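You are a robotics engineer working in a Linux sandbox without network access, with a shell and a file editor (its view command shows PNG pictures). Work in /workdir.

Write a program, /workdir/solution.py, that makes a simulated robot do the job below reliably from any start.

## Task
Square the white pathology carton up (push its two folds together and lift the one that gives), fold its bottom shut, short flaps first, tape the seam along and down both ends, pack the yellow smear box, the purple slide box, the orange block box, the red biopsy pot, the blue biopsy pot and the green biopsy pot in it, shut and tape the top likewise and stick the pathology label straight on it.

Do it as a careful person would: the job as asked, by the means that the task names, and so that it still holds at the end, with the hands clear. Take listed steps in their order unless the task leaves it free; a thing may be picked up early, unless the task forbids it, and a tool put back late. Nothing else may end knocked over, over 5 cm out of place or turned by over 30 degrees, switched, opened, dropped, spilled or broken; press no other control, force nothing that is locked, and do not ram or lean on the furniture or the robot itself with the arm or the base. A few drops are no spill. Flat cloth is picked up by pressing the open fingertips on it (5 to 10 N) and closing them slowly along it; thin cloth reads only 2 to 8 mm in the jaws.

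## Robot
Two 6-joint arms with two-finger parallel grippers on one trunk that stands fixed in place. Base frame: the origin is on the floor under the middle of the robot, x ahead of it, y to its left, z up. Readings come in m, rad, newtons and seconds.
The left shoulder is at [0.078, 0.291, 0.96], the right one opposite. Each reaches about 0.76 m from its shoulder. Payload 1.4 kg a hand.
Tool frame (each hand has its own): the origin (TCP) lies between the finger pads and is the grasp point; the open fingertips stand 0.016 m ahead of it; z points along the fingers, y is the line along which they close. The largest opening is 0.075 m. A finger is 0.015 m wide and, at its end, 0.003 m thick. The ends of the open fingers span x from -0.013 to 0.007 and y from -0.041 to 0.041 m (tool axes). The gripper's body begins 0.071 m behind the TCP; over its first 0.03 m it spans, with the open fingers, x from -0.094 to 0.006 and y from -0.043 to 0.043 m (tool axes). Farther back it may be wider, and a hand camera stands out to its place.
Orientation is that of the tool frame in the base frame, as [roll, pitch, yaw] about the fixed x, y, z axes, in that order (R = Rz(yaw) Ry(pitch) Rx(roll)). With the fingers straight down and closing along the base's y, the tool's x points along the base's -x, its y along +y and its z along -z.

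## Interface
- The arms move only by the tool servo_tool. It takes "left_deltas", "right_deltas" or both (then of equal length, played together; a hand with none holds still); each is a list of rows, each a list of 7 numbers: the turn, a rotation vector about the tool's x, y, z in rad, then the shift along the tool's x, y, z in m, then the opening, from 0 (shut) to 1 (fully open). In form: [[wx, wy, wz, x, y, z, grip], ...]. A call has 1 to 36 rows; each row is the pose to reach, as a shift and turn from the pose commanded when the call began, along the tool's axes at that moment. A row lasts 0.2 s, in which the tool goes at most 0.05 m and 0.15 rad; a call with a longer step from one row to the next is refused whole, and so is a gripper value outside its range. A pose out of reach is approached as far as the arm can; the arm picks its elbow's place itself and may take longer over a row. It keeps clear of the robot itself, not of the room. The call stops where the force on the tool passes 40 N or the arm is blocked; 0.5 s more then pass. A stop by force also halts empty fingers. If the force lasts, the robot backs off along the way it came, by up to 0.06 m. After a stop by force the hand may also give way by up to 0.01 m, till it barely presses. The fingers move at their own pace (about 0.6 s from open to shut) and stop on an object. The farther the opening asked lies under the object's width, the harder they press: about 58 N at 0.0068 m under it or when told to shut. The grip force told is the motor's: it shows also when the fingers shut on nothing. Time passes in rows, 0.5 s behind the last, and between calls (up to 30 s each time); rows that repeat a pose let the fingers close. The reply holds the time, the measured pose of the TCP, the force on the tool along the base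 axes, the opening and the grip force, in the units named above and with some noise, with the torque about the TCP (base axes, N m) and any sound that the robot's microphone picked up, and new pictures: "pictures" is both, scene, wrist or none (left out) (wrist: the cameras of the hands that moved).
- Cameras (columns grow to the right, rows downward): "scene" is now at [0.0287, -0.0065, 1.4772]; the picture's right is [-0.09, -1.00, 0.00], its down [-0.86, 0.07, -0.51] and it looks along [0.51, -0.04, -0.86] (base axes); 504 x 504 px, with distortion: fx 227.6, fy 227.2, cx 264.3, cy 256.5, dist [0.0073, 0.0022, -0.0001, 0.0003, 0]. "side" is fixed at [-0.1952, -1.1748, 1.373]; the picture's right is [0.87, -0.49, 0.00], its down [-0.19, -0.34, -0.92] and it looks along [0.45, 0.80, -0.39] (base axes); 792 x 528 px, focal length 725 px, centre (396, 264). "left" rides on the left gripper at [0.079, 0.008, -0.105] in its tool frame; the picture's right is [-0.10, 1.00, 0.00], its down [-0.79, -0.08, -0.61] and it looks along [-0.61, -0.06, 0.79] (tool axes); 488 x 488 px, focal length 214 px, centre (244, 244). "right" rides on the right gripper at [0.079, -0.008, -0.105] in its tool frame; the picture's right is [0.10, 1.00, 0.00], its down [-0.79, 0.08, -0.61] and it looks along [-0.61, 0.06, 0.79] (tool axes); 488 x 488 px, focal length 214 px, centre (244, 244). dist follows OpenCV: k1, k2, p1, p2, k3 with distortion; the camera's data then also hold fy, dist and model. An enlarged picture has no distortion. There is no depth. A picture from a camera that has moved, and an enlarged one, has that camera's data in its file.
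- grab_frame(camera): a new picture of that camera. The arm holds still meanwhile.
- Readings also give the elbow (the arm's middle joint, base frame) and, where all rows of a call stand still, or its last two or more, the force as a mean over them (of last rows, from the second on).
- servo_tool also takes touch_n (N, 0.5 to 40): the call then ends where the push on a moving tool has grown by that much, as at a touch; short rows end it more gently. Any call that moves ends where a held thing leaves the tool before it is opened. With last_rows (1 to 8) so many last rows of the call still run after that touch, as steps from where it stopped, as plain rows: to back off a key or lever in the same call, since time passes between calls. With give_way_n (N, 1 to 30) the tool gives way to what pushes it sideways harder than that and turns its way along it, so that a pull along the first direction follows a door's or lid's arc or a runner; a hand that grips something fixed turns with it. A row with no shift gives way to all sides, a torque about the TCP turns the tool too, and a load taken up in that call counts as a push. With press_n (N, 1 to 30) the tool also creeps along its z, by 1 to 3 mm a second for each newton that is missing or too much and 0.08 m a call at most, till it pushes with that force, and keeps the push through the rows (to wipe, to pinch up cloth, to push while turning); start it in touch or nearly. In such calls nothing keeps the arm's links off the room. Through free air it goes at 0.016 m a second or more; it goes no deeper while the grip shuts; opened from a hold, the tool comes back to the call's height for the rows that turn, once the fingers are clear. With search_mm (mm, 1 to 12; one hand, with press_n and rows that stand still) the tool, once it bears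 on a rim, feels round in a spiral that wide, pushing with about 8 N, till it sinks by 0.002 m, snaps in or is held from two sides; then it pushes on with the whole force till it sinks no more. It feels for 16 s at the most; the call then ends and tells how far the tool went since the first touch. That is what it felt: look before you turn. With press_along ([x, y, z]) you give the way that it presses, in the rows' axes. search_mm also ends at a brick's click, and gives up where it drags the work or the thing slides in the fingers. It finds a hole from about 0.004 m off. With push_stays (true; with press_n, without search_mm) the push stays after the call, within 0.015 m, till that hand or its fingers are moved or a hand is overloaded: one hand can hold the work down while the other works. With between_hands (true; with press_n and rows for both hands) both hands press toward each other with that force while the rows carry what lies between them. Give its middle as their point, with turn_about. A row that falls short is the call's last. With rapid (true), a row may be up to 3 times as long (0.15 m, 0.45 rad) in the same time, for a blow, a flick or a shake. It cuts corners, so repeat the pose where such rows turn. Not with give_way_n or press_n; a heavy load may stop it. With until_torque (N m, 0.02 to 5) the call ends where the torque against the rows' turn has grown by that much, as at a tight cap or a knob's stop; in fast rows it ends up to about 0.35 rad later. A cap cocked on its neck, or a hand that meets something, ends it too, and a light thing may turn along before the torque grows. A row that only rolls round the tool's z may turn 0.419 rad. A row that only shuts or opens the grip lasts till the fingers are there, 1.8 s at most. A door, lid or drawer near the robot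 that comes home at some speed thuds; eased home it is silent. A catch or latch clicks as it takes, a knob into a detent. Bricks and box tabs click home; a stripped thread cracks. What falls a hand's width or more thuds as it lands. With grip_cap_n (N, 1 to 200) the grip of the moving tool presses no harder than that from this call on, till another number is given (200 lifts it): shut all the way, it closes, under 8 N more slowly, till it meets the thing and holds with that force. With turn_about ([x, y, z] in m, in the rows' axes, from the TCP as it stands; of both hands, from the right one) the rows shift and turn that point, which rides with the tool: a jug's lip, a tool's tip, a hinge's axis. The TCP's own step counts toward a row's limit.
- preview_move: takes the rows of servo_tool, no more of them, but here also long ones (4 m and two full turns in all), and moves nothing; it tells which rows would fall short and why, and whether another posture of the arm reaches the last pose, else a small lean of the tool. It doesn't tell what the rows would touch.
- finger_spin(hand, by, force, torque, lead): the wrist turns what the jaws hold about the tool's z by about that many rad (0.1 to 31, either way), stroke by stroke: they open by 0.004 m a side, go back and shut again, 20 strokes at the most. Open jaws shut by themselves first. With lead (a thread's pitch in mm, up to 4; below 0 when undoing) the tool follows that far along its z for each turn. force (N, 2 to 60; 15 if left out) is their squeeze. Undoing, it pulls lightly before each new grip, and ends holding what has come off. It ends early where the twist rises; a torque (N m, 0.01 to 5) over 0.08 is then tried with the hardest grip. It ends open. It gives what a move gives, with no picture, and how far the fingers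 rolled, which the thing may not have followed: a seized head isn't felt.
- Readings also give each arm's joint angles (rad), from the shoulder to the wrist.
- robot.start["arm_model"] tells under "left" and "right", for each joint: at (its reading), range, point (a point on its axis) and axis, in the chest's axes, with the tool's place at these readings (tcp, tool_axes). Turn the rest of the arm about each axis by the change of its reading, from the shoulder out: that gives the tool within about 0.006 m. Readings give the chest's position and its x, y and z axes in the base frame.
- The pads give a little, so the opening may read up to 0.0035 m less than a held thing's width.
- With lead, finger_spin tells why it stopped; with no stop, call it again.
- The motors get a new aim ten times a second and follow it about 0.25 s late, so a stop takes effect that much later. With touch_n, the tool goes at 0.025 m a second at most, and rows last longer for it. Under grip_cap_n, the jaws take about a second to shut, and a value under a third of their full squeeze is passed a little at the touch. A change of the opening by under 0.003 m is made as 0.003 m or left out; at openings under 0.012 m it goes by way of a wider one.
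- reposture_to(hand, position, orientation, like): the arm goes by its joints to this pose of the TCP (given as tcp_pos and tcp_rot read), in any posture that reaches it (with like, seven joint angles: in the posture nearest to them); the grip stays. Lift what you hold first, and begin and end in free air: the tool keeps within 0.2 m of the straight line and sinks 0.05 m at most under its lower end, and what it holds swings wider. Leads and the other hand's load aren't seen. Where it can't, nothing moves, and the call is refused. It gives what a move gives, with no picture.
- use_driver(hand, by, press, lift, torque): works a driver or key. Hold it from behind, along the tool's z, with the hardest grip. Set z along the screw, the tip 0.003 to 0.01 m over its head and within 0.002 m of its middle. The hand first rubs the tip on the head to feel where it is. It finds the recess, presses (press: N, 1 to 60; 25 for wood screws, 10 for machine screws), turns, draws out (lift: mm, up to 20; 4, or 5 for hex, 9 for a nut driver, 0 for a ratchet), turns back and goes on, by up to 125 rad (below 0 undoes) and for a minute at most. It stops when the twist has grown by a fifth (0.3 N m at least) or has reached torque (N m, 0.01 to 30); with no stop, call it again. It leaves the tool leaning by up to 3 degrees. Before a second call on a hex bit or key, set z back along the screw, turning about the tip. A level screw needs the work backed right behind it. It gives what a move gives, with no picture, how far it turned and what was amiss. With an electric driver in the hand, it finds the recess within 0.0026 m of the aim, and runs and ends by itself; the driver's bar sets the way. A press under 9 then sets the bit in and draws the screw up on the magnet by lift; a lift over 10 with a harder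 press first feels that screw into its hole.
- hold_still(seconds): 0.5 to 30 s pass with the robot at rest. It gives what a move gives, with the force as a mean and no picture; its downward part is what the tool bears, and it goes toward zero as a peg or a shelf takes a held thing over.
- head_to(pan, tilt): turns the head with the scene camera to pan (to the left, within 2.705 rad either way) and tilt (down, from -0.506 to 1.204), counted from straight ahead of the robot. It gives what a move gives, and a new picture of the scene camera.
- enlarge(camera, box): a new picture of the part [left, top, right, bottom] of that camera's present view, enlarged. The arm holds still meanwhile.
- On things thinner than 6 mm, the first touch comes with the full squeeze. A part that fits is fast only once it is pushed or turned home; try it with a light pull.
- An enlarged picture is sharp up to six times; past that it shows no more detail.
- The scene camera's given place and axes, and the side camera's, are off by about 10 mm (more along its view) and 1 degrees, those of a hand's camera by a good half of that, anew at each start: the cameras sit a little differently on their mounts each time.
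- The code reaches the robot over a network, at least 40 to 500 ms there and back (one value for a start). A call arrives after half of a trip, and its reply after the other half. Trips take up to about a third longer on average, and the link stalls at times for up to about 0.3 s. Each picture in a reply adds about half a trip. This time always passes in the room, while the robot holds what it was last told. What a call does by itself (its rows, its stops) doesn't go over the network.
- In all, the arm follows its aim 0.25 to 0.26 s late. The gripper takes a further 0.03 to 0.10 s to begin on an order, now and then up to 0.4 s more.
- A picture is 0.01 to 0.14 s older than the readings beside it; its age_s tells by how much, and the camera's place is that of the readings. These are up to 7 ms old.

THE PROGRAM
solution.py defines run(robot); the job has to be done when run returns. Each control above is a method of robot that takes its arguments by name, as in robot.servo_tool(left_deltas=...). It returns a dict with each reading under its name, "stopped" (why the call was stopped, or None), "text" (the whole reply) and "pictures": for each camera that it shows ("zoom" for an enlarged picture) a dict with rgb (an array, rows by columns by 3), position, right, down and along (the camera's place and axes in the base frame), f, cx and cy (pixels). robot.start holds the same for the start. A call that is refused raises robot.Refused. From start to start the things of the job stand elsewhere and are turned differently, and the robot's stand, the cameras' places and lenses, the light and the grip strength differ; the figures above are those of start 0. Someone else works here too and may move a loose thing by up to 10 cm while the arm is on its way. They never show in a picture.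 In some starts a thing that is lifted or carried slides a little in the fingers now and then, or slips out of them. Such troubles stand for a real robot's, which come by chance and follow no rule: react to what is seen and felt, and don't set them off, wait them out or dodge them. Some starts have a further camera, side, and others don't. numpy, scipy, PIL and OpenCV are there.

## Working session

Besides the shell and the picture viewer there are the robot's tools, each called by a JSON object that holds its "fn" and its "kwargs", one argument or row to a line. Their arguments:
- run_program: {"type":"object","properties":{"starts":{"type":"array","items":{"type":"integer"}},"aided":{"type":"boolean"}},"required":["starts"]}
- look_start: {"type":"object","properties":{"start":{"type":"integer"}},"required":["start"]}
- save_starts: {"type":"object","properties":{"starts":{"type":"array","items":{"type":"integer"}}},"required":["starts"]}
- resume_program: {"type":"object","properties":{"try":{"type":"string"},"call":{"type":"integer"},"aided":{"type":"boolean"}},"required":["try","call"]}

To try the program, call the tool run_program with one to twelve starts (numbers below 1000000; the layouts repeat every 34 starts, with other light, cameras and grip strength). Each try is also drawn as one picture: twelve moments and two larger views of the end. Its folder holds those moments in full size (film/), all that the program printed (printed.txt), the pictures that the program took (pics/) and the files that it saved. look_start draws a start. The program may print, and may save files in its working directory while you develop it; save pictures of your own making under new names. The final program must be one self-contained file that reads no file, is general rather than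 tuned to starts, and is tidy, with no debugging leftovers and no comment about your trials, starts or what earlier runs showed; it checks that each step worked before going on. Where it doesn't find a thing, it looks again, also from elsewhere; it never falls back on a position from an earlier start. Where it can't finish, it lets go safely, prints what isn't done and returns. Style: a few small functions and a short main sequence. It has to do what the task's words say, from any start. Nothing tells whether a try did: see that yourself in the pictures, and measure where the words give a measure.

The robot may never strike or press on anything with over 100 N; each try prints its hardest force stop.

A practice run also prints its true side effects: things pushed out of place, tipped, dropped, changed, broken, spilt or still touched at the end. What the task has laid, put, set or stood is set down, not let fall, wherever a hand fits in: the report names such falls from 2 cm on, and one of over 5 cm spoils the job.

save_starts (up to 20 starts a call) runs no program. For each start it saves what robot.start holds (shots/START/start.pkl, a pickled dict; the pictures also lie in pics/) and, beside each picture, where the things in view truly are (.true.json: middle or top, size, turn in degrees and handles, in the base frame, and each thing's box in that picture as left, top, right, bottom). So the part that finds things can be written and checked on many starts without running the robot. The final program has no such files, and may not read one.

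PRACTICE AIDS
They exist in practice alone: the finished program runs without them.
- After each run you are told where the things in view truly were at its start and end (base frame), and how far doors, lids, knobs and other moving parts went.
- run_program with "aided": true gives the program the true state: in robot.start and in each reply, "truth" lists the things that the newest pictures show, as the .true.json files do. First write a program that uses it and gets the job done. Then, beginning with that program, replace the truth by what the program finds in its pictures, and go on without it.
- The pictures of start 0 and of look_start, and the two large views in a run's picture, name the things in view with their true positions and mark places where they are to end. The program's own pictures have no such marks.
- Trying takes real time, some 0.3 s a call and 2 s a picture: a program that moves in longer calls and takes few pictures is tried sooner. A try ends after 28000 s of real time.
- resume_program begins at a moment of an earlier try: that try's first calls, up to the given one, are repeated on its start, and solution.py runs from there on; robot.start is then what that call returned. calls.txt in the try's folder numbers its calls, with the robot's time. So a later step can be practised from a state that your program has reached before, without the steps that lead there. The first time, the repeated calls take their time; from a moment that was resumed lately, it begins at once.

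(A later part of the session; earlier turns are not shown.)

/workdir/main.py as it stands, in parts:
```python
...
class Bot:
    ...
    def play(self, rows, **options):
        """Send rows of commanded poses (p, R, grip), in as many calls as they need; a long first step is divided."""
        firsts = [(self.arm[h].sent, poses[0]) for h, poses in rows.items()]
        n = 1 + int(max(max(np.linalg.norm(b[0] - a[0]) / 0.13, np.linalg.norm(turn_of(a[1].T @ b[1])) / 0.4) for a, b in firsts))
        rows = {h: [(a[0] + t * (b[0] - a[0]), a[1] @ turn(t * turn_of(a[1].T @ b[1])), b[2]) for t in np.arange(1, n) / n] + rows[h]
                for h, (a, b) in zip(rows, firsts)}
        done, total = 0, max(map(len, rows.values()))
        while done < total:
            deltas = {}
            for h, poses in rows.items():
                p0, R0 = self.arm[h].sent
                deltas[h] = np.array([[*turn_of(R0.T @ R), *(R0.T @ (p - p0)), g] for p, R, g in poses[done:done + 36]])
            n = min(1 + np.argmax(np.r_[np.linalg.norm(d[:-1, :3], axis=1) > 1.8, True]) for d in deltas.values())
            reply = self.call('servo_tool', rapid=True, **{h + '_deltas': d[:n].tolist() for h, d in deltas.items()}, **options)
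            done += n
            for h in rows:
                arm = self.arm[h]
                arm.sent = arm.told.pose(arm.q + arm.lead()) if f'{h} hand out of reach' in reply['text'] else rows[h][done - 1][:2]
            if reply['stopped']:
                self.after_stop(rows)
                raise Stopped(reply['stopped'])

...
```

```bash
cd /workdir && cat src/b_eyes.py src/b_scene.py
```

```text
# ---------------------------------------------------------------- pictures

BASE = np.zeros(3), np.eye(3)


def outline(*polygons):
    """The sides of polygons, as segments."""
    return np.concatenate([np.stack([p, np.roll(p, -1, 0)], 1) for p in map(np.asarray, polygons)])


def rectangle(centre, a, b):
    return np.asarray(centre) + np.array([[-1, -1], [1, -1], [1, 1], [-1, 1]]) @ np.array([a, b])


def circle(centre, radius, axes=np.eye(3), count=24):
    angles = np.arange(count) * 360 / count
    return centre + radius * np.column_stack([cosd(angles), sind(angles)]) @ axes.T[:2]


class View:
    """A picture and its camera. mount is the camera's own shift and turn; blind holds the spheres that cover the arms."""

    def __init__(self, picture, mount, blind=beads(), carrier=BASE):
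        p, R = carrier
        self.given = R.T @ (picture['position'] - p), R.T @ np.column_stack([picture[k] for k in ('right', 'down', 'along')])
        self.focal = np.array([picture['f'], picture.get('fy', picture['f'])])
        self.centre = np.array([picture['cx'], picture['cy']]) - 0.5
        self.rgb, self.blind = picture['rgb'].astype(np.float32), blind
        self.tone = cv2.GaussianBlur(np.log(self.rgb + 15), (0, 0), 0.8)
        self.place(mount, carrier)

    def place(self, mount, carrier=BASE):
        (eye, axes), (p, R) = self.given, carrier
        self.eye, self.axes = p + R @ (eye + axes @ mount[:3]), R @ axes @ turn(mount[3:])

    def project(self, points):
        local = (points - self.eye) @ self.axes
        return self.centre + self.focal * local[..., :2] / local[..., 2:]

    def on_level(self, pixels, z):
        rays = np.concatenate([(pixels - self.centre) / self.focal, np.ones(np.shape(pixels)[:-1] + (1,))], -1) @ self.axes.T
        return self.eye + rays * (z - self.eye[2]) / rays[..., 2:]

    def pixel_size(self, point):
        return (point - self.eye) @ self.axes[:, 2] / self.focal[0]

    def sample(self, image, pixels, border=cv2.BORDER_REPLICATE):
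        flat = pixels.reshape(len(pixels), -1, 2).astype(np.float32)
        return cv2.remap(image, flat, None, cv2.INTER_LINEAR, borderMode=border).reshape(pixels.shape[:-1] + image.shape[2:])

    def shows(self, points, panels=np.zeros((0, 4, 3))):
        """Which points lie in the picture, and behind neither an arm nor one of these parallelograms."""
        pixels, rays = self.project(points), points - self.eye
        seen = ((pixels > 3) & (pixels < np.array(self.rgb.shape[1::-1]) - 4)).all(-1) & (rays @ self.axes[:, 2] > 0.03)
        far, spheres = np.linalg.norm(rays, axis=1)[:, None], self.blind[:, :3] - self.eye
        along = rays @ spheres.T / far
        seen &= ~(((spheres ** 2).sum(1) - along ** 2 < self.blind[:, 3] ** 2) & (along > 0.04) & (along < far + self.blind[:, 3])).any(1)
        for corner, a, _, b in panels:
            basis = np.linalg.inv(np.column_stack([a - corner, b - corner, unit(np.cross(a - corner, b - corner))]))
            start, step = basis @ (self.eye - corner), rays @ basis.T
            t = -start[2] / step[:, 2]
            hit = start[:2] + t[:, None] * step[:, :2]
            seen &= ~((t > 0) & (t < 1 - 0.004 / far[:, 0]) & ((hit > -0.01) & (hit < 1.01)).all(1))
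        return seen

    def marks(self, segments, panels):
        """Visible places on the segments: their segment, how far along it they lie, and the normal in the picture."""
        ends = self.project(segments)
        runs = ends[:, 1] - ends[:, 0]
        lengths = np.linalg.norm(runs, axis=1) + 1e-9
        counts = np.ceil(lengths.clip(0, 900) / 9).astype(int)
        index = np.repeat(np.arange(len(segments)), counts)
        share = np.concatenate([(np.arange(n) + 0.5) / n for n in counts])[:, None]
        seen = self.shows(between(segments, index, share), panels)
        return index[seen], share[seen], (runs / lengths[:, None])[index[seen]] @ np.array([[0, 1], [-1, 0]])

    def edges(self, pixels, normals, reach):
        """For each place, how many pixels along its normal the best edge lies, and how strong that is."""
        steps = np.arange(-reach - 2, reach + 3)
        across = pixels[:, None] + steps[:, None] * normals[:, None]
        profile = np.mean([self.sample(self.tone, across + k * normals[:, None, ::-1] * [1, -1]) for k in (-2, 0, 2)], 0)
        slope = np.linalg.norm(profile[:, 2:] - profile[:, :-2], axis=-1)
        before, here, after = slope[:, :-2], slope[:, 1:-1], slope[:, 2:]
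        best = ((here >= before) * (here >= after) * np.sqrt(here) * np.exp(-(steps[2:-2] / reach) ** 2)).argmax(1)
        before, here, after = (a[np.arange(len(best)), best] for a in (before, here, after))
        peak = (here >= before) & (here >= after)
        return best - reach + peak * 0.5 * (after - before) / (np.abs(2 * here - before - after) + 1e-6), here * peak

    def support(self, segments, panels, part):
        """How many places on a part of a wire model lie on clear edges, less half of those that do not."""
        index, share, normals = self.marks(segments[part], panels)
        if not len(index):
            return 0
        strength = self.edges(self.project(between(segments[part], index, share)), normals, 2)[1]
        return (np.clip(strength / 0.15, 0, 1.2) - 0.2).sum()

    def search(self, shape, guess, span, swing):
        """The place (x, y, angle, ...) within span and swing of the guess where most of a wire model lies on edges."""
        step = max(0.004, span / 24)
        blur = step / max(self.pixel_size(np.r_[guess[:2], 0.8]), 2e-4)
        dx, dy = (cv2.Sobel(self.tone, -1, *order) / 4 for order in ((1, 0), (0, 1)))
        maps = [np.clip(np.linalg.norm(dx * cosd(a) + dy * sind(a), axis=-1) / 0.08 - 0.4, 0, 1) *
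                (np.linalg.norm(dx * cosd(a) + dy * sind(a), axis=-1) > 1.8 * np.linalg.norm(dx * sind(a) - dy * cosd(a), axis=-1))
                for a in range(0, 180, 15)]
        maps = np.array([cv2.GaussianBlur(cv2.dilate(cv2.medianBlur(m.astype(np.float32), 3), np.ones((1 + int(blur),) * 2)), (0, 0), blur / 2) for m in maps])
        maps[:, [0, -1]] = maps[:, :, [0, -1]] = 0
        line = np.arange(-span, span + step / 2, step)
        shifts = np.stack(np.meshgrid(line, line, [0]), -1).reshape(-1, 1, 3)
        found = []
        for angle in guess[2] + np.arange(-swing, swing + 1, 3):
            values = np.r_[guess[:2], angle, guess[3:]]
            segments, panels = shape(values)
            index, share, normals = self.marks(segments, panels)
            pixels = np.clip(self.project(between(segments, index, share) + shifts).round().astype(int), 0, np.array(maps.shape[:0:-1]) - 1)
            scores = maps[np.round(bearing(normals.T) / 15).astype(int) % 12, pixels[..., 1], pixels[..., 0]].sum(1) / (len(index) + 20)
            values[:2] += shifts[scores.argmax(), 0, :2]
            found.append((scores.max(), values))
        return max(found, key=lambda pair: pair[0])[1]


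def between(segments, index, share):
    return segments[index, 0] * (1 - share) + segments[index, 1] * share


def fit(shape, guess, spread, views, reaches=(10, 6, 4, 3)):
    """Draw a wire model onto the edges in the views. Gives its values, and for each segment its places seen and those found."""
    values, spread = np.array(guess, float), np.array(spread, float)
    for reach in reaches:
        segments, panels = shape(values)
        marks = [(view, *view.marks(segments, panels)) for view in views]
        marks = [mark for mark in marks if len(mark[1])]
        if not marks:
            return values, np.zeros(len(segments)), np.zeros(len(segments))
        wanted, strength = np.hstack([view.edges(view.project(between(segments, i, s)), n, reach) for view, i, s, n in marks])

        def across(x):
            segments = shape(x)[0]
            return np.concatenate([(view.project(between(segments, i, s)) * n).sum(1) for view, i, s, n in marks])

        slopes = np.column_stack([across(values + 0.01 * d) - across(values - 0.01 * d) for d in np.diag(spread)]) / 0.02
        trust, step = np.clip(strength / 0.06 - 0.5, 0, 1), np.zeros(len(values))
        for scale in np.geomspace(reach, reach / 4, 6):
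            weighted = slopes.T * trust / (1 + ((wanted - slopes @ step) / scale) ** 2) ** 2 / 4
            step = np.linalg.solve(weighted @ slopes + np.eye(len(step)), weighted @ wanted + (guess - values) / spread)
        values = values + step * spread
    index = np.concatenate([mark[1] for mark in marks])
    found = (trust > 0.2) & (np.abs(wanted - slopes @ step) < 2)
    return values, np.bincount(index, minlength=len(segments)), np.bincount(index, found, len(segments))


# ---------------------------------------------------------------- the things

NO_PANELS = np.zeros((0, 4, 3))
FAR, LEFT, NEAR, RIGHT = range(4)
SHUT = 90, 120, 90, 120
GUN = {'roll': (0.128, 0.026, 0.052, 0.052, 0.03), 'nose': (0.2, -0.024, 0.048, 0.024, 0.03), 'handle': (0.005, 0, 0.07, 0.011, 0.015)}
TAPE_HUE = 30
UPTURNED, UPRIGHT, LYING = TABLE + 0.177, TABLE + 0.1025, TABLE + 0.153
ITEMS = {'yellow smear box': (50, (0.08, 0.04, 0.022)), 'purple slide box': (270, (0.082, 0.034, 0.03)),
         'orange block box': (23, (0.062, 0.046, 0.034)), 'red biopsy pot': (0, (0.042, 0.042, 0.042)),
         'blue biopsy pot': (218, (0.042, 0.042, 0.042)), 'green biopsy pot': (138, (0.042, 0.042, 0.042))}


class Pose:
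    """A place with level axes U and V, turned by angle."""

    def __init__(self, centre, angle, height):
        self.top, self.angle = np.r_[centre[:2], height], angle
        self.axes = yawed(angle)
        self.U, self.V, _ = self.axes.T

    @property
    def values(self):
        return np.r_[self.top[:2], self.angle]

    def at(self, u, v, z):
        return self.top + self.axes @ (u, v, z)

    def moved(self, u, v, z=0, angle=0):
        return Pose(self.at(u, v, 0), self.angle + angle, self.top[2] + z)

    def raised(self, height):
        return Pose(self.top, self.angle, height)

    def off(self, other):
        return np.linalg.norm(self.top - other.top) + 0.002 * abs(wrap(self.angle - other.angle))

    def block(self, u, v, low, high):
        return self.at(0, 0, (low + high) / 2), self.axes, np.array([u, v, (high - low) / 2])

    def spread(self, points):
        return self.top + np.asarray(points) @ self.axes.T


def patch(u, v, z=0):
    return grid(np.linspace(-u, u, 9), np.linspace(-v, v, 9), [z])


STANDING = patch(0.0765, 0.1115)


def poses_spread(places, points):
    """The points as they lie for each of many places (x, y, angle)."""
    return places[:, None] * [1, 1, 0] + points @ turn(np.radians(-places[:, 2:]) * Z)


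def placed(values, height, segments, panels=NO_PANELS):
    pose = Pose(values, values[2], height)
    return pose.spread(segments), pose.spread(panels)


def cuboid(top, height):
    return np.array([top] + [[a, b, b - height * Z, a - height * Z] for a, b in outline(top)])


def flat_wire(values):
    """The upper flaps of the flat carton, which may gape by an angle: U runs from its bottom flaps to its top flaps, V along its walls."""
    raised = 0.15 * np.array([0, 1 - cosd(values[3]), sind(values[3])])
    flaps = [np.array([(0.054 * s, v, 0.0125), (0.1265 * s, v, 0.0125), (0.1265 * s, w, z), (0.054 * s, w, z)]) + np.outer([1, 1, w < 0, w < 0], raised)
             for s in (-1, 1) for v, w, z in ((0.038, 0.183, 0.0075), (0.032, -0.183, 0.0125))]
    return placed(values, TABLE, np.vstack([outline(flap)[:3] for flap in flaps]))


def finger_wire():
    """The open fingers' outline as their own camera sees it, in the tool's axes."""
    inner = [(-0.04, 0.0388, -0.0245), (-0.0108, 0.0388, 0.016), (0.005, 0.0388, 0.016)]
    outer = [(0.005, 0.0409, 0.016), (0.006, 0.045, -0.0115), (0.006, 0.0525, -0.03)]
    finger = np.vstack([outline(inner)[:2], outline(outer)[:2]])
    return np.vstack([finger, finger * [1, -1, 1]]), NO_PANELS


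def carton_wire(values, height):
    """The squared carton, from its rim's middle (its upper wall's when it lies, open end to the robot), skew and four flap angles."""
    skew, flaps = values[3], values[4:]
    rim = rectangle((0, 0, 0), 0.0765 * np.array([cosd(skew), sind(skew), 0]), (0, 0.1115, 0))[[1, 2, 3, 0]]
    drop = (0.177 if height == LYING else height - TABLE) * Z
    panels = []
    for a, b, angle in zip(rim, np.roll(rim, -1, 0), flaps):
        run = unit(b - a)
        out = 0.076 * (cosd(angle) * Z + sind(angle) * np.cross(Z, run))
        panels += [[a + 0.003 * run, a + 0.003 * run + out, b - 0.003 * run + out, b - 0.003 * run], [a, a - drop, b - drop, b]]
    panels = np.array(panels)
    if height == LYING:
        panels = (panels - rim[:2].mean(0) + 0.0505 * Z) @ turn([0, np.pi / 2, 0]) + 0.0765 * (cosd(skew) - 1) * Z
    return placed(values, height, outline(*panels), panels)


def taped_wire(values, height):
    faces = cuboid(rectangle(0.002 * Z, (0.0775, 0, 0), (0, 0.1125, 0)), height - TABLE + 0.002)
    tape = rectangle(0.002 * Z, (0.024, 0, 0), (0, 0.1125, 0))
    return placed(values, height, np.vstack([outline(*faces), outline(tape)[1::2]]), faces)


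def item_wire(values, size):
    top = rectangle((0, 0, 0), (size[0] / 2, 0, 0), (0, size[1] / 2, 0))
    if size[0] == size[1]:
        rings = [circle(-z * Z, r, count=16) for z, r in ((0, 0.021), (0.011, 0.021), (0.042, 0.0195))]
        inside = [rectangle(-0.021 * Z, 0.0205 * yawed(a)[0], 0.021 * Z) for a in (0, 45, 90, 135)]
        return placed(values * [1, 1, 0], TABLE + 0.004 + size[2], outline(*rings), inside)
    return placed(values, TABLE + 0.004 + size[2], outline(*cuboid(top, size[2])), cuboid(top, size[2]))


def item_block(item, size):
    return item.block(size[0] / 2, size[1] / 2, -size[2], 0)


def gun_blocks(gun):
    return {name: gun.moved(u, v).block(length, width, -0.03, top) for name, (u, v, length, width, top) in GUN.items()}


def gun_wire(values):
    """The tape gun, from the middle of its handle: U points to the roller, and the roll is on the side of V."""
    rings = [circle(np.array([0.128, 0.026, 0.028]), r) for r in (0.054, 0.037)] + [circle(np.array([0.235, -0.034, 0.028]), 0.012, count=8)]
    return placed(values, TABLE + 0.029, outline(rectangle((0.007, 0, 0.013), (0.0645, 0, 0), (0, 0.0105, 0)), *rings))


def held_gun_wire():
    """The tape gun from any side, in its own axes: the roll, its hub, the handle and the tape that runs to the roller."""
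    roll, handle = circle(np.array([0.128, 0.026, 0]), 0.055, count=20), rectangle((0.007, 0, 0), (0.0645, 0, 0), (0, 0.0105, 0))
    sides = np.array([[a - z * Z, b - z * Z, b + z * Z, a + z * Z] for ring, z in ((roll, 0.024), (handle, 0.014)) for a, b in outline(ring)])
    tape = rectangle((0.18, -0.037, 0), (0.05, -0.009, 0), 0.024 * Z)
    hub = circle(np.array([0.128, 0.026, 0.025]), 0.037)
    return np.vstack([outline(roll - 0.024 * Z, roll + 0.024 * Z, hub, *sides[-4:]), outline(tape)[::2]]), sides


def label_wire(values):
    """The label, whose free end points against U, and its feeder."""
< truncated lines 290-437 >
...:
            middle = self.GRID.reshape(-1, 3)[fill.argmax()]
            if fill.max() > 0.15:
                yield middle[:2]
            fill[np.linalg.norm(self.GRID - middle, axis=-1) < size + 0.03] = 0

    def close_up(self, view, wire, pose):
        """A thing's pose as an arm has it, from a picture of its own camera; None if it is not there."""
        def raised(values):
            return [part + values[3] * Z for part in wire(values[:3])]

        fits = [fit(raised, view.search(raised, np.r_[pose.values, up], 0.016, 3), [0.008, 0.008, 3, 0.008], [view], (9, 6, 4, 3)) for up in (-0.008, 0, 0.008)]
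        values, seen, found = max(fits, key=lambda result: 2 * result[2].sum() - result[1].sum())
        dev('fit', 'close', view, raised, values, seen, found)
        if found.sum() > 0.72 * (seen.sum() + 4) and abs(values[3]) < 0.022:
            return Pose(values, values[2], pose.top[2] + values[3])

    def locate(self, name, wire, size, last, hints, proves, spread=()):
        """Fit a wire model where the thing was last, then there again with the hands aside, then at the hints from wide pictures."""
        def guesses():
            if last is not None:
                yield last
                self.bot.park()
                yield last
            for pan in (0, -0.5, 0.5):
                view = self.look([0.45, 0, TABLE], 1.6, pan)
                for hint in hints(view):
                    yield view.search(wire, *hint)

        for guess in guesses():
            view = self.look(wire(guess)[0].mean((0, 1)), size)
            values, seen, found = fit(wire, view.search(wire, guess, 0.028, 9), [0.01, 0.01, 4, *spread], [view], (7, 4, 3))
            dev("fit", name, view, wire, values, seen, found)
            values = proves(view, values, found.sum() / (seen.sum() + 4))
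            if values is not None:
                return values
        raise Unseen(f'the {name} is not seen')

    def find_flat(self):
        def hints(view):
            plan = self.plan(view, TABLE)
            return [(np.r_[p, 0, 0], 0.06, 90) for p in self.patches(pale(plan) & (plan.max(-1) > 140) & self.near, 0.25)]

        def proves(view, values, share):
            if self.box is None:
                ways = [values, values + [0, 0, 180, 0]]
                values = min(ways, key=lambda way: view.sample(view.tone, view.project(flat_wire(way)[0][::3].reshape(2, 4, 3).mean(1))).sum())
            elif share < 0.9 and self.pried:
                fits = [fit(flat_wire, view.search(flat_wire, np.r_[self.box.values, gape], 0.1, 24), [0.01, 0.01, 4, 0.2 + min(gape, 4)], [view], (7, 4, 3))
                        for gape in (0, 5, 10, 16, 24, 33, 44, 56, 70)]
                values, seen, found = max(fits, key=lambda result: 2 * result[2].sum() - result[1].sum())
                dev("fit", "gape", view, flat_wire, values, seen, found)
                share = found.sum() / (seen.sum() + 4)
            return values if share > 0.65 else None

        values = self.locate('flat carton', flat_wire, 0.55, self.box and np.r_[self.box.values, self.gape], hints, proves, [0.2 + min(self.gape, 4)])
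        self.gape = values[3] * (values[3] > 2)
        return self.expect_box(Pose(values, wrap(values[2]), TABLE))

    def find_box(self, *doubtful, least=0.6):
        """The squared carton, with its skew and the angles of its flaps; the doubtful flaps are looked for at every angle."""
        height = self.box.top[2]
        guess = np.r_[self.box.values, self.skew, self.flaps]

        def wire(values):
            return carton_wire(values, height)

        def hints(view):
            middles = [view.on_level(view.project(np.r_[p, TABLE]), (height + TABLE) / 2 + 0.02)
                       for p in self.patches(pale(self.plan(view, TABLE)) & (self.free > 0), 0.2)]
            return [(np.r_[p[:2], guess[2:]], 0.08, 87) for p in middles[:2]] + [(guess, 0.11, 45)]

        def proves(view, values, share):
            for k in 4 + np.array(doubtful if share > 0.6 else range(-1, 4), int):
                tried = np.arange(-36, 37, 2) if k == 3 else np.arange(-18, 20 if height == LYING else 110, 3)
                part = slice(None) if k == 3 else slice(8 * k - 32, 8 * k - 29)
                scores = [view.support(*wire(np.r_[values[:k], a, values[k + 1:]]), part) for a in tried]
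                values[k] = tried[np.argmax((np.array(scores) + 3) * (1 + (k > 3) * np.exp(-((tried - guess[k]) / 12) ** 2)))]
            values, seen, found = fit(wire, values, [0.005, 0.005, 2, 2, 3, 3, 3, 3], [view], (4, 3))
            dev("fit", "carton2", view, wire, values, seen, found)
            return values if found.sum() > least * (seen.sum() + 10) and self.lookup(self.free, values) > 0.02 else None

        if self.taped and height != LYING:
            with contextlib.suppress(Unseen):
                values = self.locate('taped carton', lambda values: taped_wire(values, height), 0.46, guess, hints,
                                     lambda view, values, share: values if share > 0.68 else None, [1] * 5)
                return self.expect_box(Pose(values, values[2], height), 0, SHUT)
        values = self.locate('carton', wire, 0.46, guess, hints, proves, (3, 6, 6, 6, 6))
        return self.expect_box(Pose(values, values[2], height), values[3], values[4:])

    def shows_box(self, box, flaps):
        """Whether the carton is found this way up, with its flaps about so."""
        self.expect_box(box, 0, flaps)
        with contextlib.suppress(Trouble):
            self.find_box(least=0.67)
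            return np.abs(self.flaps - flaps).max() < 35
        return False

    def shows_tape(self):
        """Whether tape lies along the seam and down the end that faces the camera."""
        box = self.find_box()
        view, across = self.look(box.top, 0.4), [-0.012, 0, 0.012]
        parts = grid(across, np.linspace(-0.1, 0.1, 21), [0.003]), grid(across, [0.112], np.linspace(-0.025, -0.006, 8))
        shares = [self.coloured(view, box.spread(points), TAPE_HUE) for points in parts]
        dev('tape', view, shares)
        self.taped = shares[0] > 0.3
        return shares[0] > 0.75 and shares[1] > 0.5

    def box_close_up(self):
        return self.close_up(self.hand_view('left'), lambda values: carton_wire(np.r_[values, self.skew, self.flaps], self.box.top[2]), self.box)

    def expect_box(self, box, skew=0, flaps=(0, 0, 0, 0)):
        self.box, self.skew, self.flaps = box, skew, np.array(flaps, float)
        standing = 0.08, 0.113, -0.18, 0.004 + 0.076 * cosd(min(flaps))
        self.bot.things['carton'] = box.block(*{TABLE: (0.127, 0.186, 0, 0.012 + 0.15 * sind(self.gape)), LYING: (0.127, 0.113, -0.16, 0.003)}.get(box.top[2], standing))
        return box

    def expect_flap(self, flap, angle):
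        self.flaps[flap] = angle
        self.expect_box(self.box, self.skew, self.flaps)

    def find_gun(self):
        def hints(view):
            hubs = self.patches(hued(self.plan(view, TABLE + 0.057), 0), 0.06)
            return [(np.r_[hub - (yawed(a) @ [0.128, 0.026, 0])[:2], a], 0.05, 24) for hub in list(hubs)[:1]
                    for a in [max(range(-180, 180, 6), key=lambda a: self.coloured(view, Pose(hub, a, TABLE + 0.04).spread(patch(0.06, 0.008) - [0.12, 0.026, 0]), 0))]]

        def proves(view, values, share):
            return values if share > 0.6 and self.coloured(view, Pose(values, values[2], TABLE + 0.042).spread(patch(0.05, 0.006)), 0) > 0.4 else None

        values = self.locate('tape gun', gun_wire, 0.42, self.gun and self.gun.values, hints, proves)
        return self.expect_gun(Pose(values, values[2], TABLE + 0.029))

    def sight_gun(self, place, axes):
        """Where the middle of the held gun's handle is in the tool's axes, and how the gun's axes lie in them."""
        arm = self.bot.arm['right']

        def hold(values):
            lie = axes.T @ turn(values[3:])
            return axes.T @ values[:3] - place * lie[:, 0], lie

        def wire(values):
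            middle, lie = hold(values)
            return [arm.pos + (middle + part @ lie.T) @ arm.rot.T for part in held_gun_wire()]

        with arm.bare():
            view = self.look(wire(np.zeros(6))[0].mean((0, 1)), 0.4)
        fits = [fit(wire, (along, 0, depth, 0, droop, 0), [0.005, 0.004, 0.006, 0.02, 0.06, 0.025], [view], (12, 8, 6, 4, 3))
                for along, depth, droop in grid([-0.012, 0, 0.012], [-0.02, -0.007, 0.007, 0.02], [-0.05, 0.08, 0.2])]
        values, seen, found = max(fits, key=lambda result: result[2].sum())
        dev('fit', 'held', view, wire, values, seen, found)
        if found.sum() < 0.5 * (seen.sum() + 4):
            raise Trouble('the tape gun is not in the hand')
        return hold(values)

    def expect_gun(self, gun):
        self.gun = gun
        self.bot.things.update(gun_blocks(gun))
        return gun

    def find_label(self):
        def hints(view):
            return [(np.r_[p, 0], 0.08, 180) for p in self.patches(self.plan(view, TABLE + 0.06).max(-1) < 80, 0.15)]

        values = self.locate('label', label_wire, 0.42, self.label and self.label.values, hints, lambda view, values, share: values if share > 0.65 else None)
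        return self.expect_label(Pose(values, values[2], TABLE + 0.075))

    def sight_label(self, tip, along, slope):
        """By how much the label in the hand is shifted and turned from hanging straight from the tip at this slope."""
        axes = frame(cosd(slope) * along - sind(slope) * Z, np.cross(Z, along))
        side = np.array([(0.038, up, ahead) for ahead, up in ((-0.015, -0.0015), (0.023, 0.002), (0.061, 0.002), (0.099, 0))])
        rim = outline(np.vstack([side, side[::-1] * [-1, 1, 1]]))

        def wire(values):
            return tip + values[:3] + rim @ (turn(values[3:]) @ axes).T, NO_PANELS

        view = self.look(tip + 0.04 * axes[:, 2], 0.3)
        fits = [fit(wire, np.r_[shift, 0, 0, 0], [0.006] * 3 + [0.05] * 3, [view], (14, 9, 6, 4, 3)) for shift in grid(*[[-0.007, 0, 0.007]] * 2, [0])]
        values, seen, found = max(fits, key=lambda result: result[2].sum())
        dev('fit', 'held', view, wire, values, seen, found)
        if found.sum() > 0.7 * (seen.sum() + 4):
            return values[:3], values[3:]
        if self.shows_label():
            raise Trouble('the label has not come off its feeder')
        return np.zeros((2, 3))

    def shows_label(self):
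        """Whether the label lies on its feeder."""
        view, points = self.look(self.label.top, 0.3), self.label.spread(patch(0.04, 0.03))
        white = view.sample(view.rgb, view.project(points))[view.shows(points)].min(-1) > 110
        dev('say', 'white', white.sum(), len(white))
        return white.sum() > 0.4 * (len(white) + 4)

    def find_stuck_label(self):
        """The label on the carton. Its edges count twice over the tape, where they are plainest."""
        box = self.find_box()
        guess = box.moved(-0.034, 0, 0.0025, 90)

        def wire(values):
            whole, on_tape = (outline(rectangle((0, half - 0.038, 0), (0.057, 0, 0), (0, half, 0))) for half in (0.038, 0.01))
            return placed(values, guess.top[2], np.vstack([whole, on_tape[[0, 1, 3]]]))

        values = self.locate('stuck label', wire, 0.25, guess.values, lambda view: [], lambda view, values, share: values if share > 0.65 else None)
        return Pose(values, values[2], guess.top[2])

    def expect_label(self, label):
        self.label, self.bot.things['feeder'] = label, label.moved(0.015, 0).block(0.07, 0.06, -0.075, 0)
        return label

    def find_item(self, name):
        hue, size = ITEMS[name]
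        top, last = TABLE + 0.004 + size[2], self.items.get(name)

        def hints(view):
            mask = hued(self.plan(view, top), hue, 11 + hue / 20, 0.35 if hue in (0, 138) else 0.2) & self.near
            mask &= distance(self.GRID + top * Z, self.gun.moved(0.09, 0.016).block(0.155, 0.063, -1, 1)) > 0.02
            return [(np.r_[p, 0], 0.024, 90 * (size[0] > size[1])) for p in self.patches(mask, size[1] + 0.01)]

        def proves(view, values, share):
            faces = [Pose(values, values[2], z).spread(0.45 * patch(*size[:2])) for z in (top, top - size[2])]
            return values if share > 0.52 and max(self.coloured(view, face, hue) for face in faces) > 0.25 else None

        values = self.locate(name, lambda values: item_wire(values, size), 0.36, last and last.values, hints, proves)
        return self.expect_item(name, Pose(values, values[2] * (size[0] > size[1]), top))

    def item_close_up(self, name):
        """A thing's pose from the left hand's camera, which also tells where its neighbours stand now."""
        view, found = self.hand_view('left'), {}
        for other, (_, size) in ITEMS.items():
            top = self.items[other].top
            if other == name or other in self.bot.things and np.linalg.norm(top - self.items[name].top) < 0.13 and view.shows(top[None])[0]:
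                found[other] = self.close_up(view, lambda values: item_wire(values, size), self.items[other])
                self.bot.things[other] = item_block(found[other] or self.items[other], size)
        return found[name]

    def expect_item(self, name, item):
        self.items[name], self.bot.things[name] = item, item_block(item, ITEMS[name][1])
        return item

    def coloured(self, view, points, hue):
        """How many of the points that show have this hue."""
        seen = view.shows(points)
        return hued(view.sample(view.rgb, view.project(points)), hue, 11 + hue / 20, 0.35 if hue in (0, 138) else 0.12)[seen].sum() / (seen.sum() + 4)

    def survey(self):
        """Find the table, the things of the job, and what else stands on it."""
        view = self.look([0.45, 0, TABLE], 1.8, 0)
        plan = self.plan(view, TABLE)
        green = cv2.morphologyEx((hued(plan, 155, 28, 0.1) & ~hued(plan, 155, 28, 0.4)).astype(np.uint8), cv2.MORPH_OPEN, np.ones((3, 3)))
        parts = cv2.connectedComponents(green)[1]
        green = (parts == 1 + np.bincount(parts.ravel())[1:].argmax()).astype(np.uint8)
        self.table = cv2.fillConvexPoly(np.zeros_like(green), cv2.convexHull(cv2.findNonZero(green)), 1) > 0
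        self.near = self.GRID[..., 0] < 0.72
        self.find_flat()
        self.home = self.find_gun()
        self.find_label()
        for name in ITEMS:
            self.find_item(name)
        for name in ('carton', *GUN):
            centre, axes, half = self.bot.things[name]
            corners = centre + (np.array(list(np.ndindex(2, 2, 2))) * 2 - 1) * (half + (0.006 if name == 'carton' else 0.016)) @ axes.T
            cv2.fillConvexPoly(green, cv2.convexHull(self.cells(view.on_level(view.project(corners), TABLE))[:, ::-1].copy()), 1)
        self.free = self.depth(cv2.morphologyEx(green, cv2.MORPH_CLOSE, np.ones((3, 3))) | ~self.table)
        self.inside = self.depth(self.table)
```

```bash
cd /workdir && awk '$1>1270 && $1<1380' runs/115_start1005/calls.txt | tr '\n' ';' | sed 's/servo_tool/S/g'; ls runs/115_start1005/pics | grep png | sort -n | awk -F_ '$1>1270 && $1<1380' | tr '\n' ' '; cat tools_m.py
```

```text
1271 2118.9 s S;1272 2120.5 s S;1273 2121.5 s S;1274 2122.9 s S;1275 2125.7 s S;1276 2127.0 s head_to;1277 2127.4 s enlarge;1278 2129.3 s head_to;1279 2129.7 s enlarge;1280 2131.3 s S;1281 2134.3 s S;1282 2134.6 s grab_frame;1283 2136.6 s S;1284 2138.0 s S;1285 2139.2 s S;1286 2140.4 s S;1287 2141.6 s S;1288 2144.3 s S;1289 2145.2 s S;1290 2146.4 s S;1291 2147.8 s S;1292 2149.1 s S;1293 2151.1 s S;1294 2154.8 s S;1295 2156.7 s head_to;1296 2157.1 s enlarge;1297 2158.6 s S;1298 2159.8 s S;1299 2162.8 s S;1300 2164.6 s S;1301 2165.9 s head_to;1302 2166.3 s enlarge;1303 2168.1 s S;1304 2169.2 s S;1305 2170.4 s S;1306 2171.6 s S;1307 2172.9 s head_to;1308 2173.3 s enlarge;1309 2175.3 s head_to;1310 2175.8 s enlarge;1311 2177.3 s S;1312 2178.4 s S;1313 2179.6 s S;1314 2180.8 s S;1315 2184.6 s S;1316 2185.8 s S;1317 2188.6 s S;1318 2190.3 s S;1319 2191.5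 s S;1320 2192.7 s S;1321 2195.3 s S;1322 2196.9 s S;1323 2198.8 s S;1324 2201.8 s S;1325 2204.6 s S;1326 2207.6 s S;1327 2209.2 s S;1328 2212.6 s S;1329 2214.4 s head_to;1330 2214.8 s enlarge;1331 2216.5 s head_to;1332 2216.9 s enlarge;1333 2218.5 s head_to;1334 2218.9 s enlarge;1335 2220.7 s head_to;1336 2221.1 s enlarge;1337 2222.8 s head_to;1338 2223.2 s enlarge;1339 2225.3 s head_to;1340 2225.7 s enlarge;1341 2227.2 s S;1342 2228.1 s S;1343 2229.3 s S;1344 2230.5 s S;1345 2231.7 s S;1346 2233.1 s S;1347 2234.0 s S;1348 2235.2 s S;1349 2236.4 s S;1350 2237.6 s S;1351 2238.8 s S;1352 2240.4 s S;1353 2242.0 s S;1354 2243.7 s head_to;1355 2244.1 s enlarge;1356 2245.7 s head_to;1357 2246.1 s enlarge;1358 2247.8 s head_to;1359 2248.2 s enlarge;1360 2249.9 s head_to;1361 2250.3 s enlarge;1362 2252.0 s head_to;1363 2252.4 s enlarge;1364 2254.5 s head_to;1365 2254.9 s enlarge;1366 2256.4 s S;1367 2257.4 s S;1368 2258.5 s S;1369 2259.8 s S;1370 2261.0 s S;1371 2262.3 s S;1372 2263.3 s S;1373 2264.5 s S;1374 2265.8 s S;1375 2267.0 s S;1376 2268.1 s S;1377 2269.7 s S;1378 2271.3 s S;1379 2272.9 s head_to;1281_scene.png 1282_zoom.png 1283_scene.png 1284_zoom.png 1288_right.png 1308_scene.png 1309_zoom.png 1310_scene.png 1311_zoom.png 1314_right.png 1327_scene.png 1328_zoom.png 1333_scene.png 1334_zoom.png 1339_scene.png 1340_zoom.png 1341_scene.png 1342_zoom.png 1361_scene.png 1362_zoom.png 1363_scene.png 1364_zoom.png 1365_scene.png 1366_zoom.png 1367_scene.png 1368_zoom.png 1369_scene.png 1370_zoom.png 1371_scene.png 1372_zoom.png import sys
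from PIL import Image
def mont(files,out,cols=2,scale=1.0):
    ims=[Image.open(f).convert('RGB') for f in files]
    if scale!=1: ims=[i.resize((int(i.width*scale),int(i.height*scale)),Image.LANCZOS) for i in ims]
    W=max(i.width for i in ims);H=max(i.height for i in ims)
    rows=(len(ims)+cols-1)//cols
    o=Image.new('RGB',(W*cols,H*rows))
    for k,im in enumerate(ims): o.paste(im,((k%cols)*W,(k//cols)*H))
    o.save(out)
if __name__=='__main__':
    mont(sys.argv[4:],sys.argv[1],int(sys.argv[2]),float(sys.argv[3]))
```

```bash
cd /workdir && sed -n 138,290p src/b_scene.py; P=runs/115_start1005/pics; python tools_m.py v/a.png 3 0.8 $P/1284_zoom.png $P/1288_right.png $P/1311_zoom.png $P/1314_right.png $P/1334_zoom.png $P/1340_zoom.png $P/1342_zoom.png $P/1328_zoom.png $P/1309_zoom.png;  ls runs/115_start1005/pics | grep png | sort -n | awk -F_ '$1>1150 && $1<1290' | tr '\n' ' '
```

```text
def label_wire(values):
    """The label, whose free end points against U, and its feeder."""
    label, feeder = rectangle((0, 0, 0), (0.057, 0, 0), (0, 0.038, 0)), cuboid(rectangle((0.029, 0, -0.0015), (0.054, 0, 0), (0, 0.0585, 0)), 0.072)
    sides = outline(*feeder[1:]).reshape(4, 4, 2, 3)[:, 1:3].reshape(-1, 2, 3)
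    return placed(values, TABLE + 0.075, np.vstack([outline(label), outline(feeder[0])[:3], sides]), np.vstack([[label], feeder]))


def hued(rgb, hue, within=14, least=0.42):
    h, s, v = np.moveaxis(cv2.cvtColor(rgb.reshape(1, -1, 3) / 255, cv2.COLOR_RGB2HSV).reshape(rgb.shape), -1, 0)
    return (np.abs(wrap(h - hue)) < within) & (s > least) & (v > 0.18)


def pale(rgb):
    """Pixels of the carton's colour."""
    return (rgb.min(-1) > 0.84 * rgb.max(-1)) & (rgb[..., 0] > 0.94 * rgb[..., 1]) & (rgb.max(-1) > 95)


class Scene:
    """What the head camera shows, and where the things were last seen."""
    CELL = 0.004
    GRID = np.stack(np.meshgrid(np.arange(0.1, 1.0, CELL), np.arange(-0.85, 0.85, CELL), [0], indexing='ij'), -1)[:, :, 0]

    def __init__(self, bot):
        self.bot = bot
        self.mounts, self.gains = ({camera: np.full(size, value) for camera in ('scene', *HANDS)} for size, value in ((6, 0.0), (3, 1.0)))
        self.box = self.gun = self.label = self.rest = self.hold = self.slant = None
        self.items, self.gape, self.pried, self.taped = {}, 0, False, False

    def view(self, picture, camera='scene', carrier=BASE):
        blind = np.vstack([np.column_stack(arm.body(arm.q)) + [0, 0, 0, 0.004 if h == camera else 0.01] for h, arm in self.bot.arm.items()])
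        return View(dict(picture, rgb=picture['rgb'] * self.gains[camera]), self.mounts[camera], blind, carrier)

    def hand_view(self, h):
        arm = self.bot.arm[h]
        view = self.view(self.bot.call('grab_frame', camera=h)['pictures'][h], h, arm.reading)
        view.place(self.mounts[h], (arm.pos, arm.rot))
        return view

    def look(self, point, size, pan=None):
        """An enlarged picture of so many metres round a point."""
        way = np.asarray(point) - [0, 0, 1.48]
        tilt = min(1.2, np.arctan2(-way[2], np.hypot(*way[:2]) - 0.03))
        whole = self.view(self.bot.call('head_to', pan=float(np.radians(bearing(way)) if pan is None else pan), tilt=float(tilt))['pictures']['scene'])
        half = min(size / 2 / whole.pixel_size(point), len(whole.rgb) / 2 - 1)
        middle = np.clip(whole.project(np.array(point)), half, len(whole.rgb) - half)
        box = np.r_[middle - half, middle + half].astype(int).tolist()
        return self.view(self.bot.call('enlarge', camera='scene', box=box)['pictures']['zoom'])

    def plan(self, view, z):
        """The picture as seen from above, for things of this height."""
        return view.sample(view.rgb, view.project(self.GRID + z * Z), cv2.BORDER_CONSTANT)

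    def cells(self, points):
        return np.round((points[..., :2] - self.GRID[0, 0, :2]) / self.CELL).astype(np.int32)

    def lookup(self, chart, points):
        return chart[tuple(np.moveaxis(np.clip(self.cells(points), 0, np.array(chart.shape) - 1), -1, 0))]

    def depth(self, mask):
        """How deep each cell lies in the mask."""
        inner, outer = (cv2.distanceTransform(m.astype(np.uint8), cv2.DIST_L2, 5) for m in (mask > 0, mask == 0))
        return self.CELL * (inner - outer)

    def room(self, points, firm, avoid):
        """How far the points keep from what stands on the table and from the blocks to avoid; the firm ones also from its edge."""
        gaps = [self.lookup(self.free, points), self.lookup(self.inside, points) + np.where(firm, 0.035, 1), *(distance(points, block) for block in avoid)]
        return np.min(gaps, axis=(0, -1))

    def lack(self, places, points, avoid=()):
        """For places (x, y, angle) of a thing that covers these points of the table, how much room is wanting."""
        avoid = [*avoid, *(self.bot.things[name] for name in GUN if name in self.bot.things)]
        firm = (np.abs(points[:, 1]) < 0.5 * points[:, 1].max()) | (np.abs(points[:, 0]) < 0.04)
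        return (0.035 - self.room(poses_spread(places, points + (TABLE + 0.025) * Z), firm, avoid)).clip(0)

    def spot(self, wanted, points=STANDING, swing=0, weight=8, avoid=()):
        """The pose next to the wanted one that has room for a thing."""
        line = np.arange(-0.15, 0.151, 0.01)
        offsets = grid(line, line, np.arange(-swing, swing + 1, 5))
        cost = 12 * ((offsets * [1.3, 1, 0.0025]) ** 2).sum(1) + weight * self.lack(wanted.values + offsets, points, avoid)
        values = wanted.values + offsets[cost.argmin()]
        return Pose(values, values[2], wanted.top[2])

    def calibrate(self):
        """Find how the head camera sits on its mount from the outline of the robot's own platform, and its colour cast."""
        views = [self.look([0.1, y, 0.85], 0.9, pan) for y, pan in ((0.25, 1.3), (-0.25, -1.3), (0, 0))]

        def platform(mount):
            for view in views:
                view.place(mount)
            return outline(rectangle((0.0426, 0, 0.854), (0.1216, 0, 0), (0, 0.4354, 0))), NO_PANELS

        self.mounts['scene'], seen, found = fit(platform, np.zeros(6), [0.02] * 3 + [0.03] * 3, views, (24, 16, 10, 6, 3, 3))
        if found.sum() < 0.5 * seen.sum():
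            raise Trouble('the head camera cannot be calibrated')
        middle = self.plan(views[-1], TABLE)[70:150, 100:320]
        self.gains['scene'] = np.array([137, 168, 157]) / np.median(middle[hued(middle, 145, 45, 0.09)], 0)

    def lookouts(self, h, flat):
        """Tool poses of all kinds from which a hand's camera sees the flat carton."""
        arm, chance, postures = self.bot.arm[h], np.random.default_rng(0), []
        for yaw, pitch, tilt, far in chance.uniform((-110, -15, -55, 0.24), (110, 75, 55, 0.36), (500, 4)):
            R = lean(*yawed(yaw).T[:2], pitch, tilt)
            eye = flat.top - far * R @ [-0.5, 0, 0.86]
            q = arm.chain.solve(eye - R @ [0.079, 0, -0.105], R) if eye[2] > TABLE + 0.15 else None
            if q is not None and arm.chain.slack(q) > 0.1 and self.bot.clearance(h, q, 1) > 0.04:
                postures.append(q)
        chosen = postures[:1]
        while len(chosen) < 14:
            chosen.append(max(postures, key=lambda q: np.linalg.norm((chosen - q) * [2, 2, 2, 1.4, 1.4, 1], axis=1).min()))
        return [arm.chain.pose(q) for q in sorted(chosen, key=lambda q: q[5])]

    def calibrate_hand(self, h):
        """Find the offsets of an arm's joints and base from its camera's pictures of the flat carton and of its own fingers."""
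        arm, flat, shots = self.bot.arm[h], self.box, []
        for p, R in self.lookouts(h, flat):
            with contextlib.suppress(NoWay):
                self.bot.travel(h, p, R, 1)
                self.bot.go(h, rest=0)
                shots.append((self.hand_view(h), arm.q))
        self.bot.park()
        bare, values = copy.copy(shots[0][0]), np.zeros(12)
        bare.blind = beads()

        def fingers(shift):
            bare.place(np.r_[shift, values[9:]])
            return finger_wire()

        def carton(values):
            for view, q in shots:
                p, R = arm.told.pose(q + values[:6])
                view.place(np.r_[shift, values[9:]], (p + values[6:9], R))
            return flat_wire(np.r_[flat.values, 0])

        for _ in range(2):
            shift = fit(fingers, np.zeros(3), [0.005] * 3, [bare], (16, 10, 6, 4, 3))[0]
            values, seen, found = fit(carton, np.zeros(12), [0.012] * 3 + [0.04] * 3 + [0.01, 0.01, 0.004] + [0.008] * 3,
                                      [view for view, _ in shots], (24, 24, 16, 10, 6, 4, 3))
        dev('hand', h, shots, shift, values, found.sum() / seen.sum())
        if self.find_flat().off(flat) > 0.006 or found.sum() < 0.45 * seen.sum():
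            raise Trouble(f'the {h} arm cannot be calibrated')
        arm.correct(values[:6], values[6:9])
        self.mounts[h] = np.r_[shift, values[9:]]
        white = np.median([view.sample(view.rgb, view.project(flat.spread(patch(0.06, 0.1)))) for view, _ in shots], (0, 1))
        self.gains[h] = self.gains[h] * white.mean() / white

    def patches(self, mask, size):
        """The middles of the patches on the table that fill a square of this size best."""
        fill = cv2.blur((mask & self.table).astype(np.float32), (round(size / self.CELL) | 1,) * 2)
        fill = cv2.GaussianBlur(fill, (0, 0), 1.5)
        for _ in range(3):
            middle = self.GRID.reshape(-1, 3)[fill.argmax()]
            if fill.max() > 0.15:
                yield middle[:2]
1157_scene.png 1158_zoom.png 1159_scene.png 1160_zoom.png 1165_right.png 1178_scene.png 1179_zoom.png 1248_scene.png 1249_zoom.png 1250_scene.png 1251_zoom.png 1252_scene.png 1253_zoom.png 1254_scene.png 1255_zoom.png 1262_scene.png 1263_zoom.png 1281_scene.png 1282_zoom.png 1283_scene.png 1284_zoom.png 1288_right.png 
```

View /workdir/v/a.png

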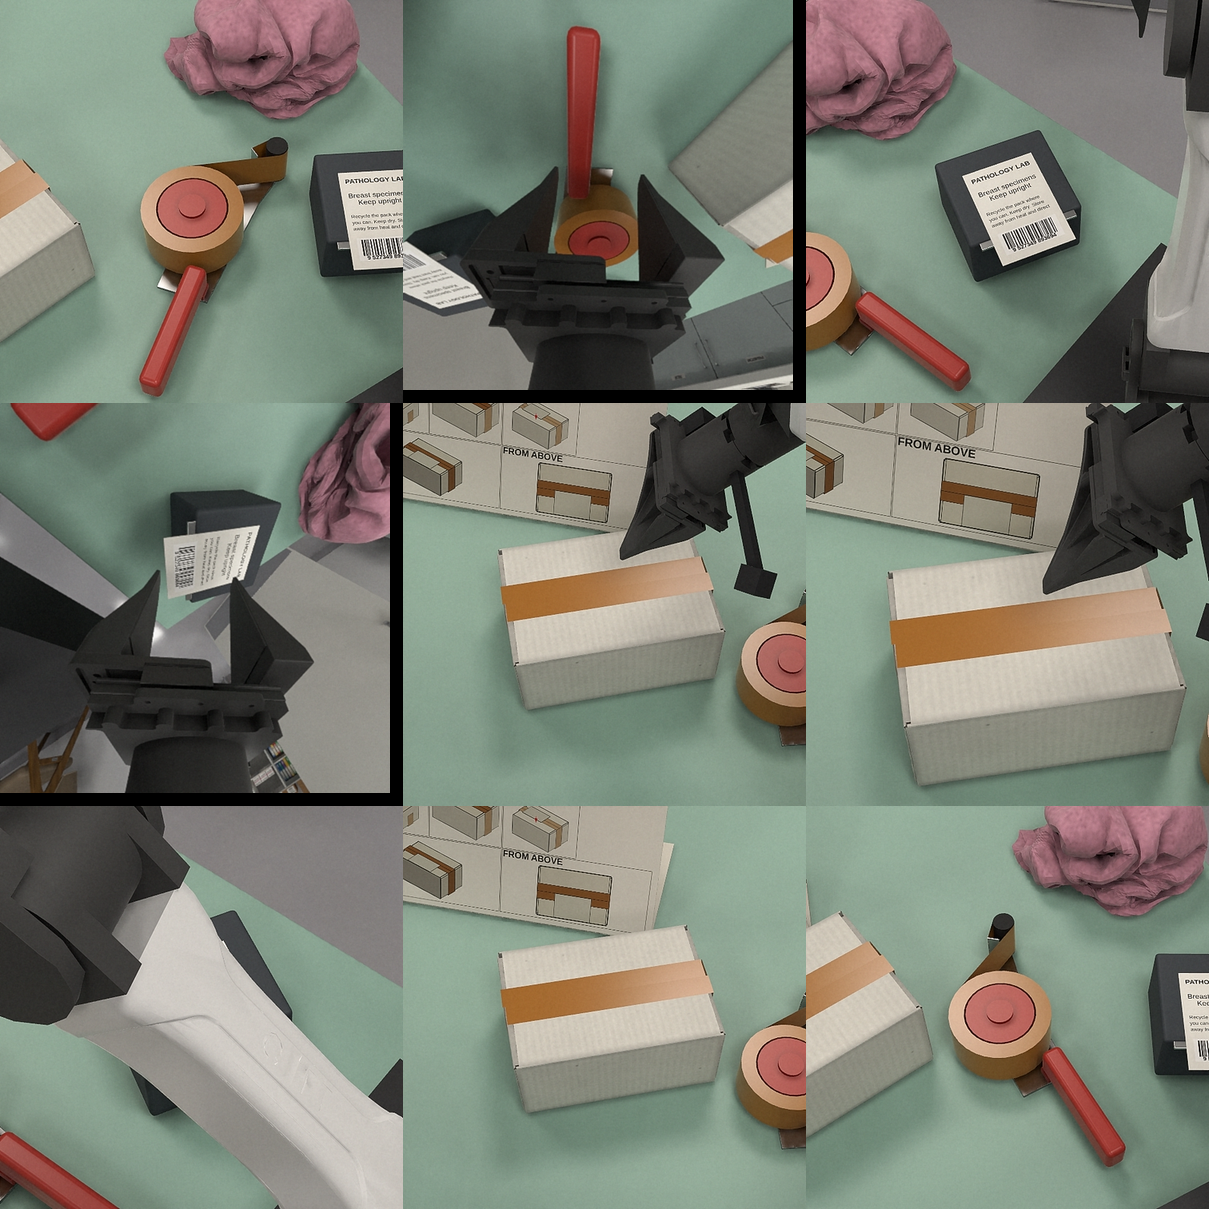

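View /workdir/runs/115_start1006/film.png

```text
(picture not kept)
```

View /workdir/runs/115_start1009/film.png

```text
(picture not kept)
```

View /workdir/runs/115_start1010/film.png

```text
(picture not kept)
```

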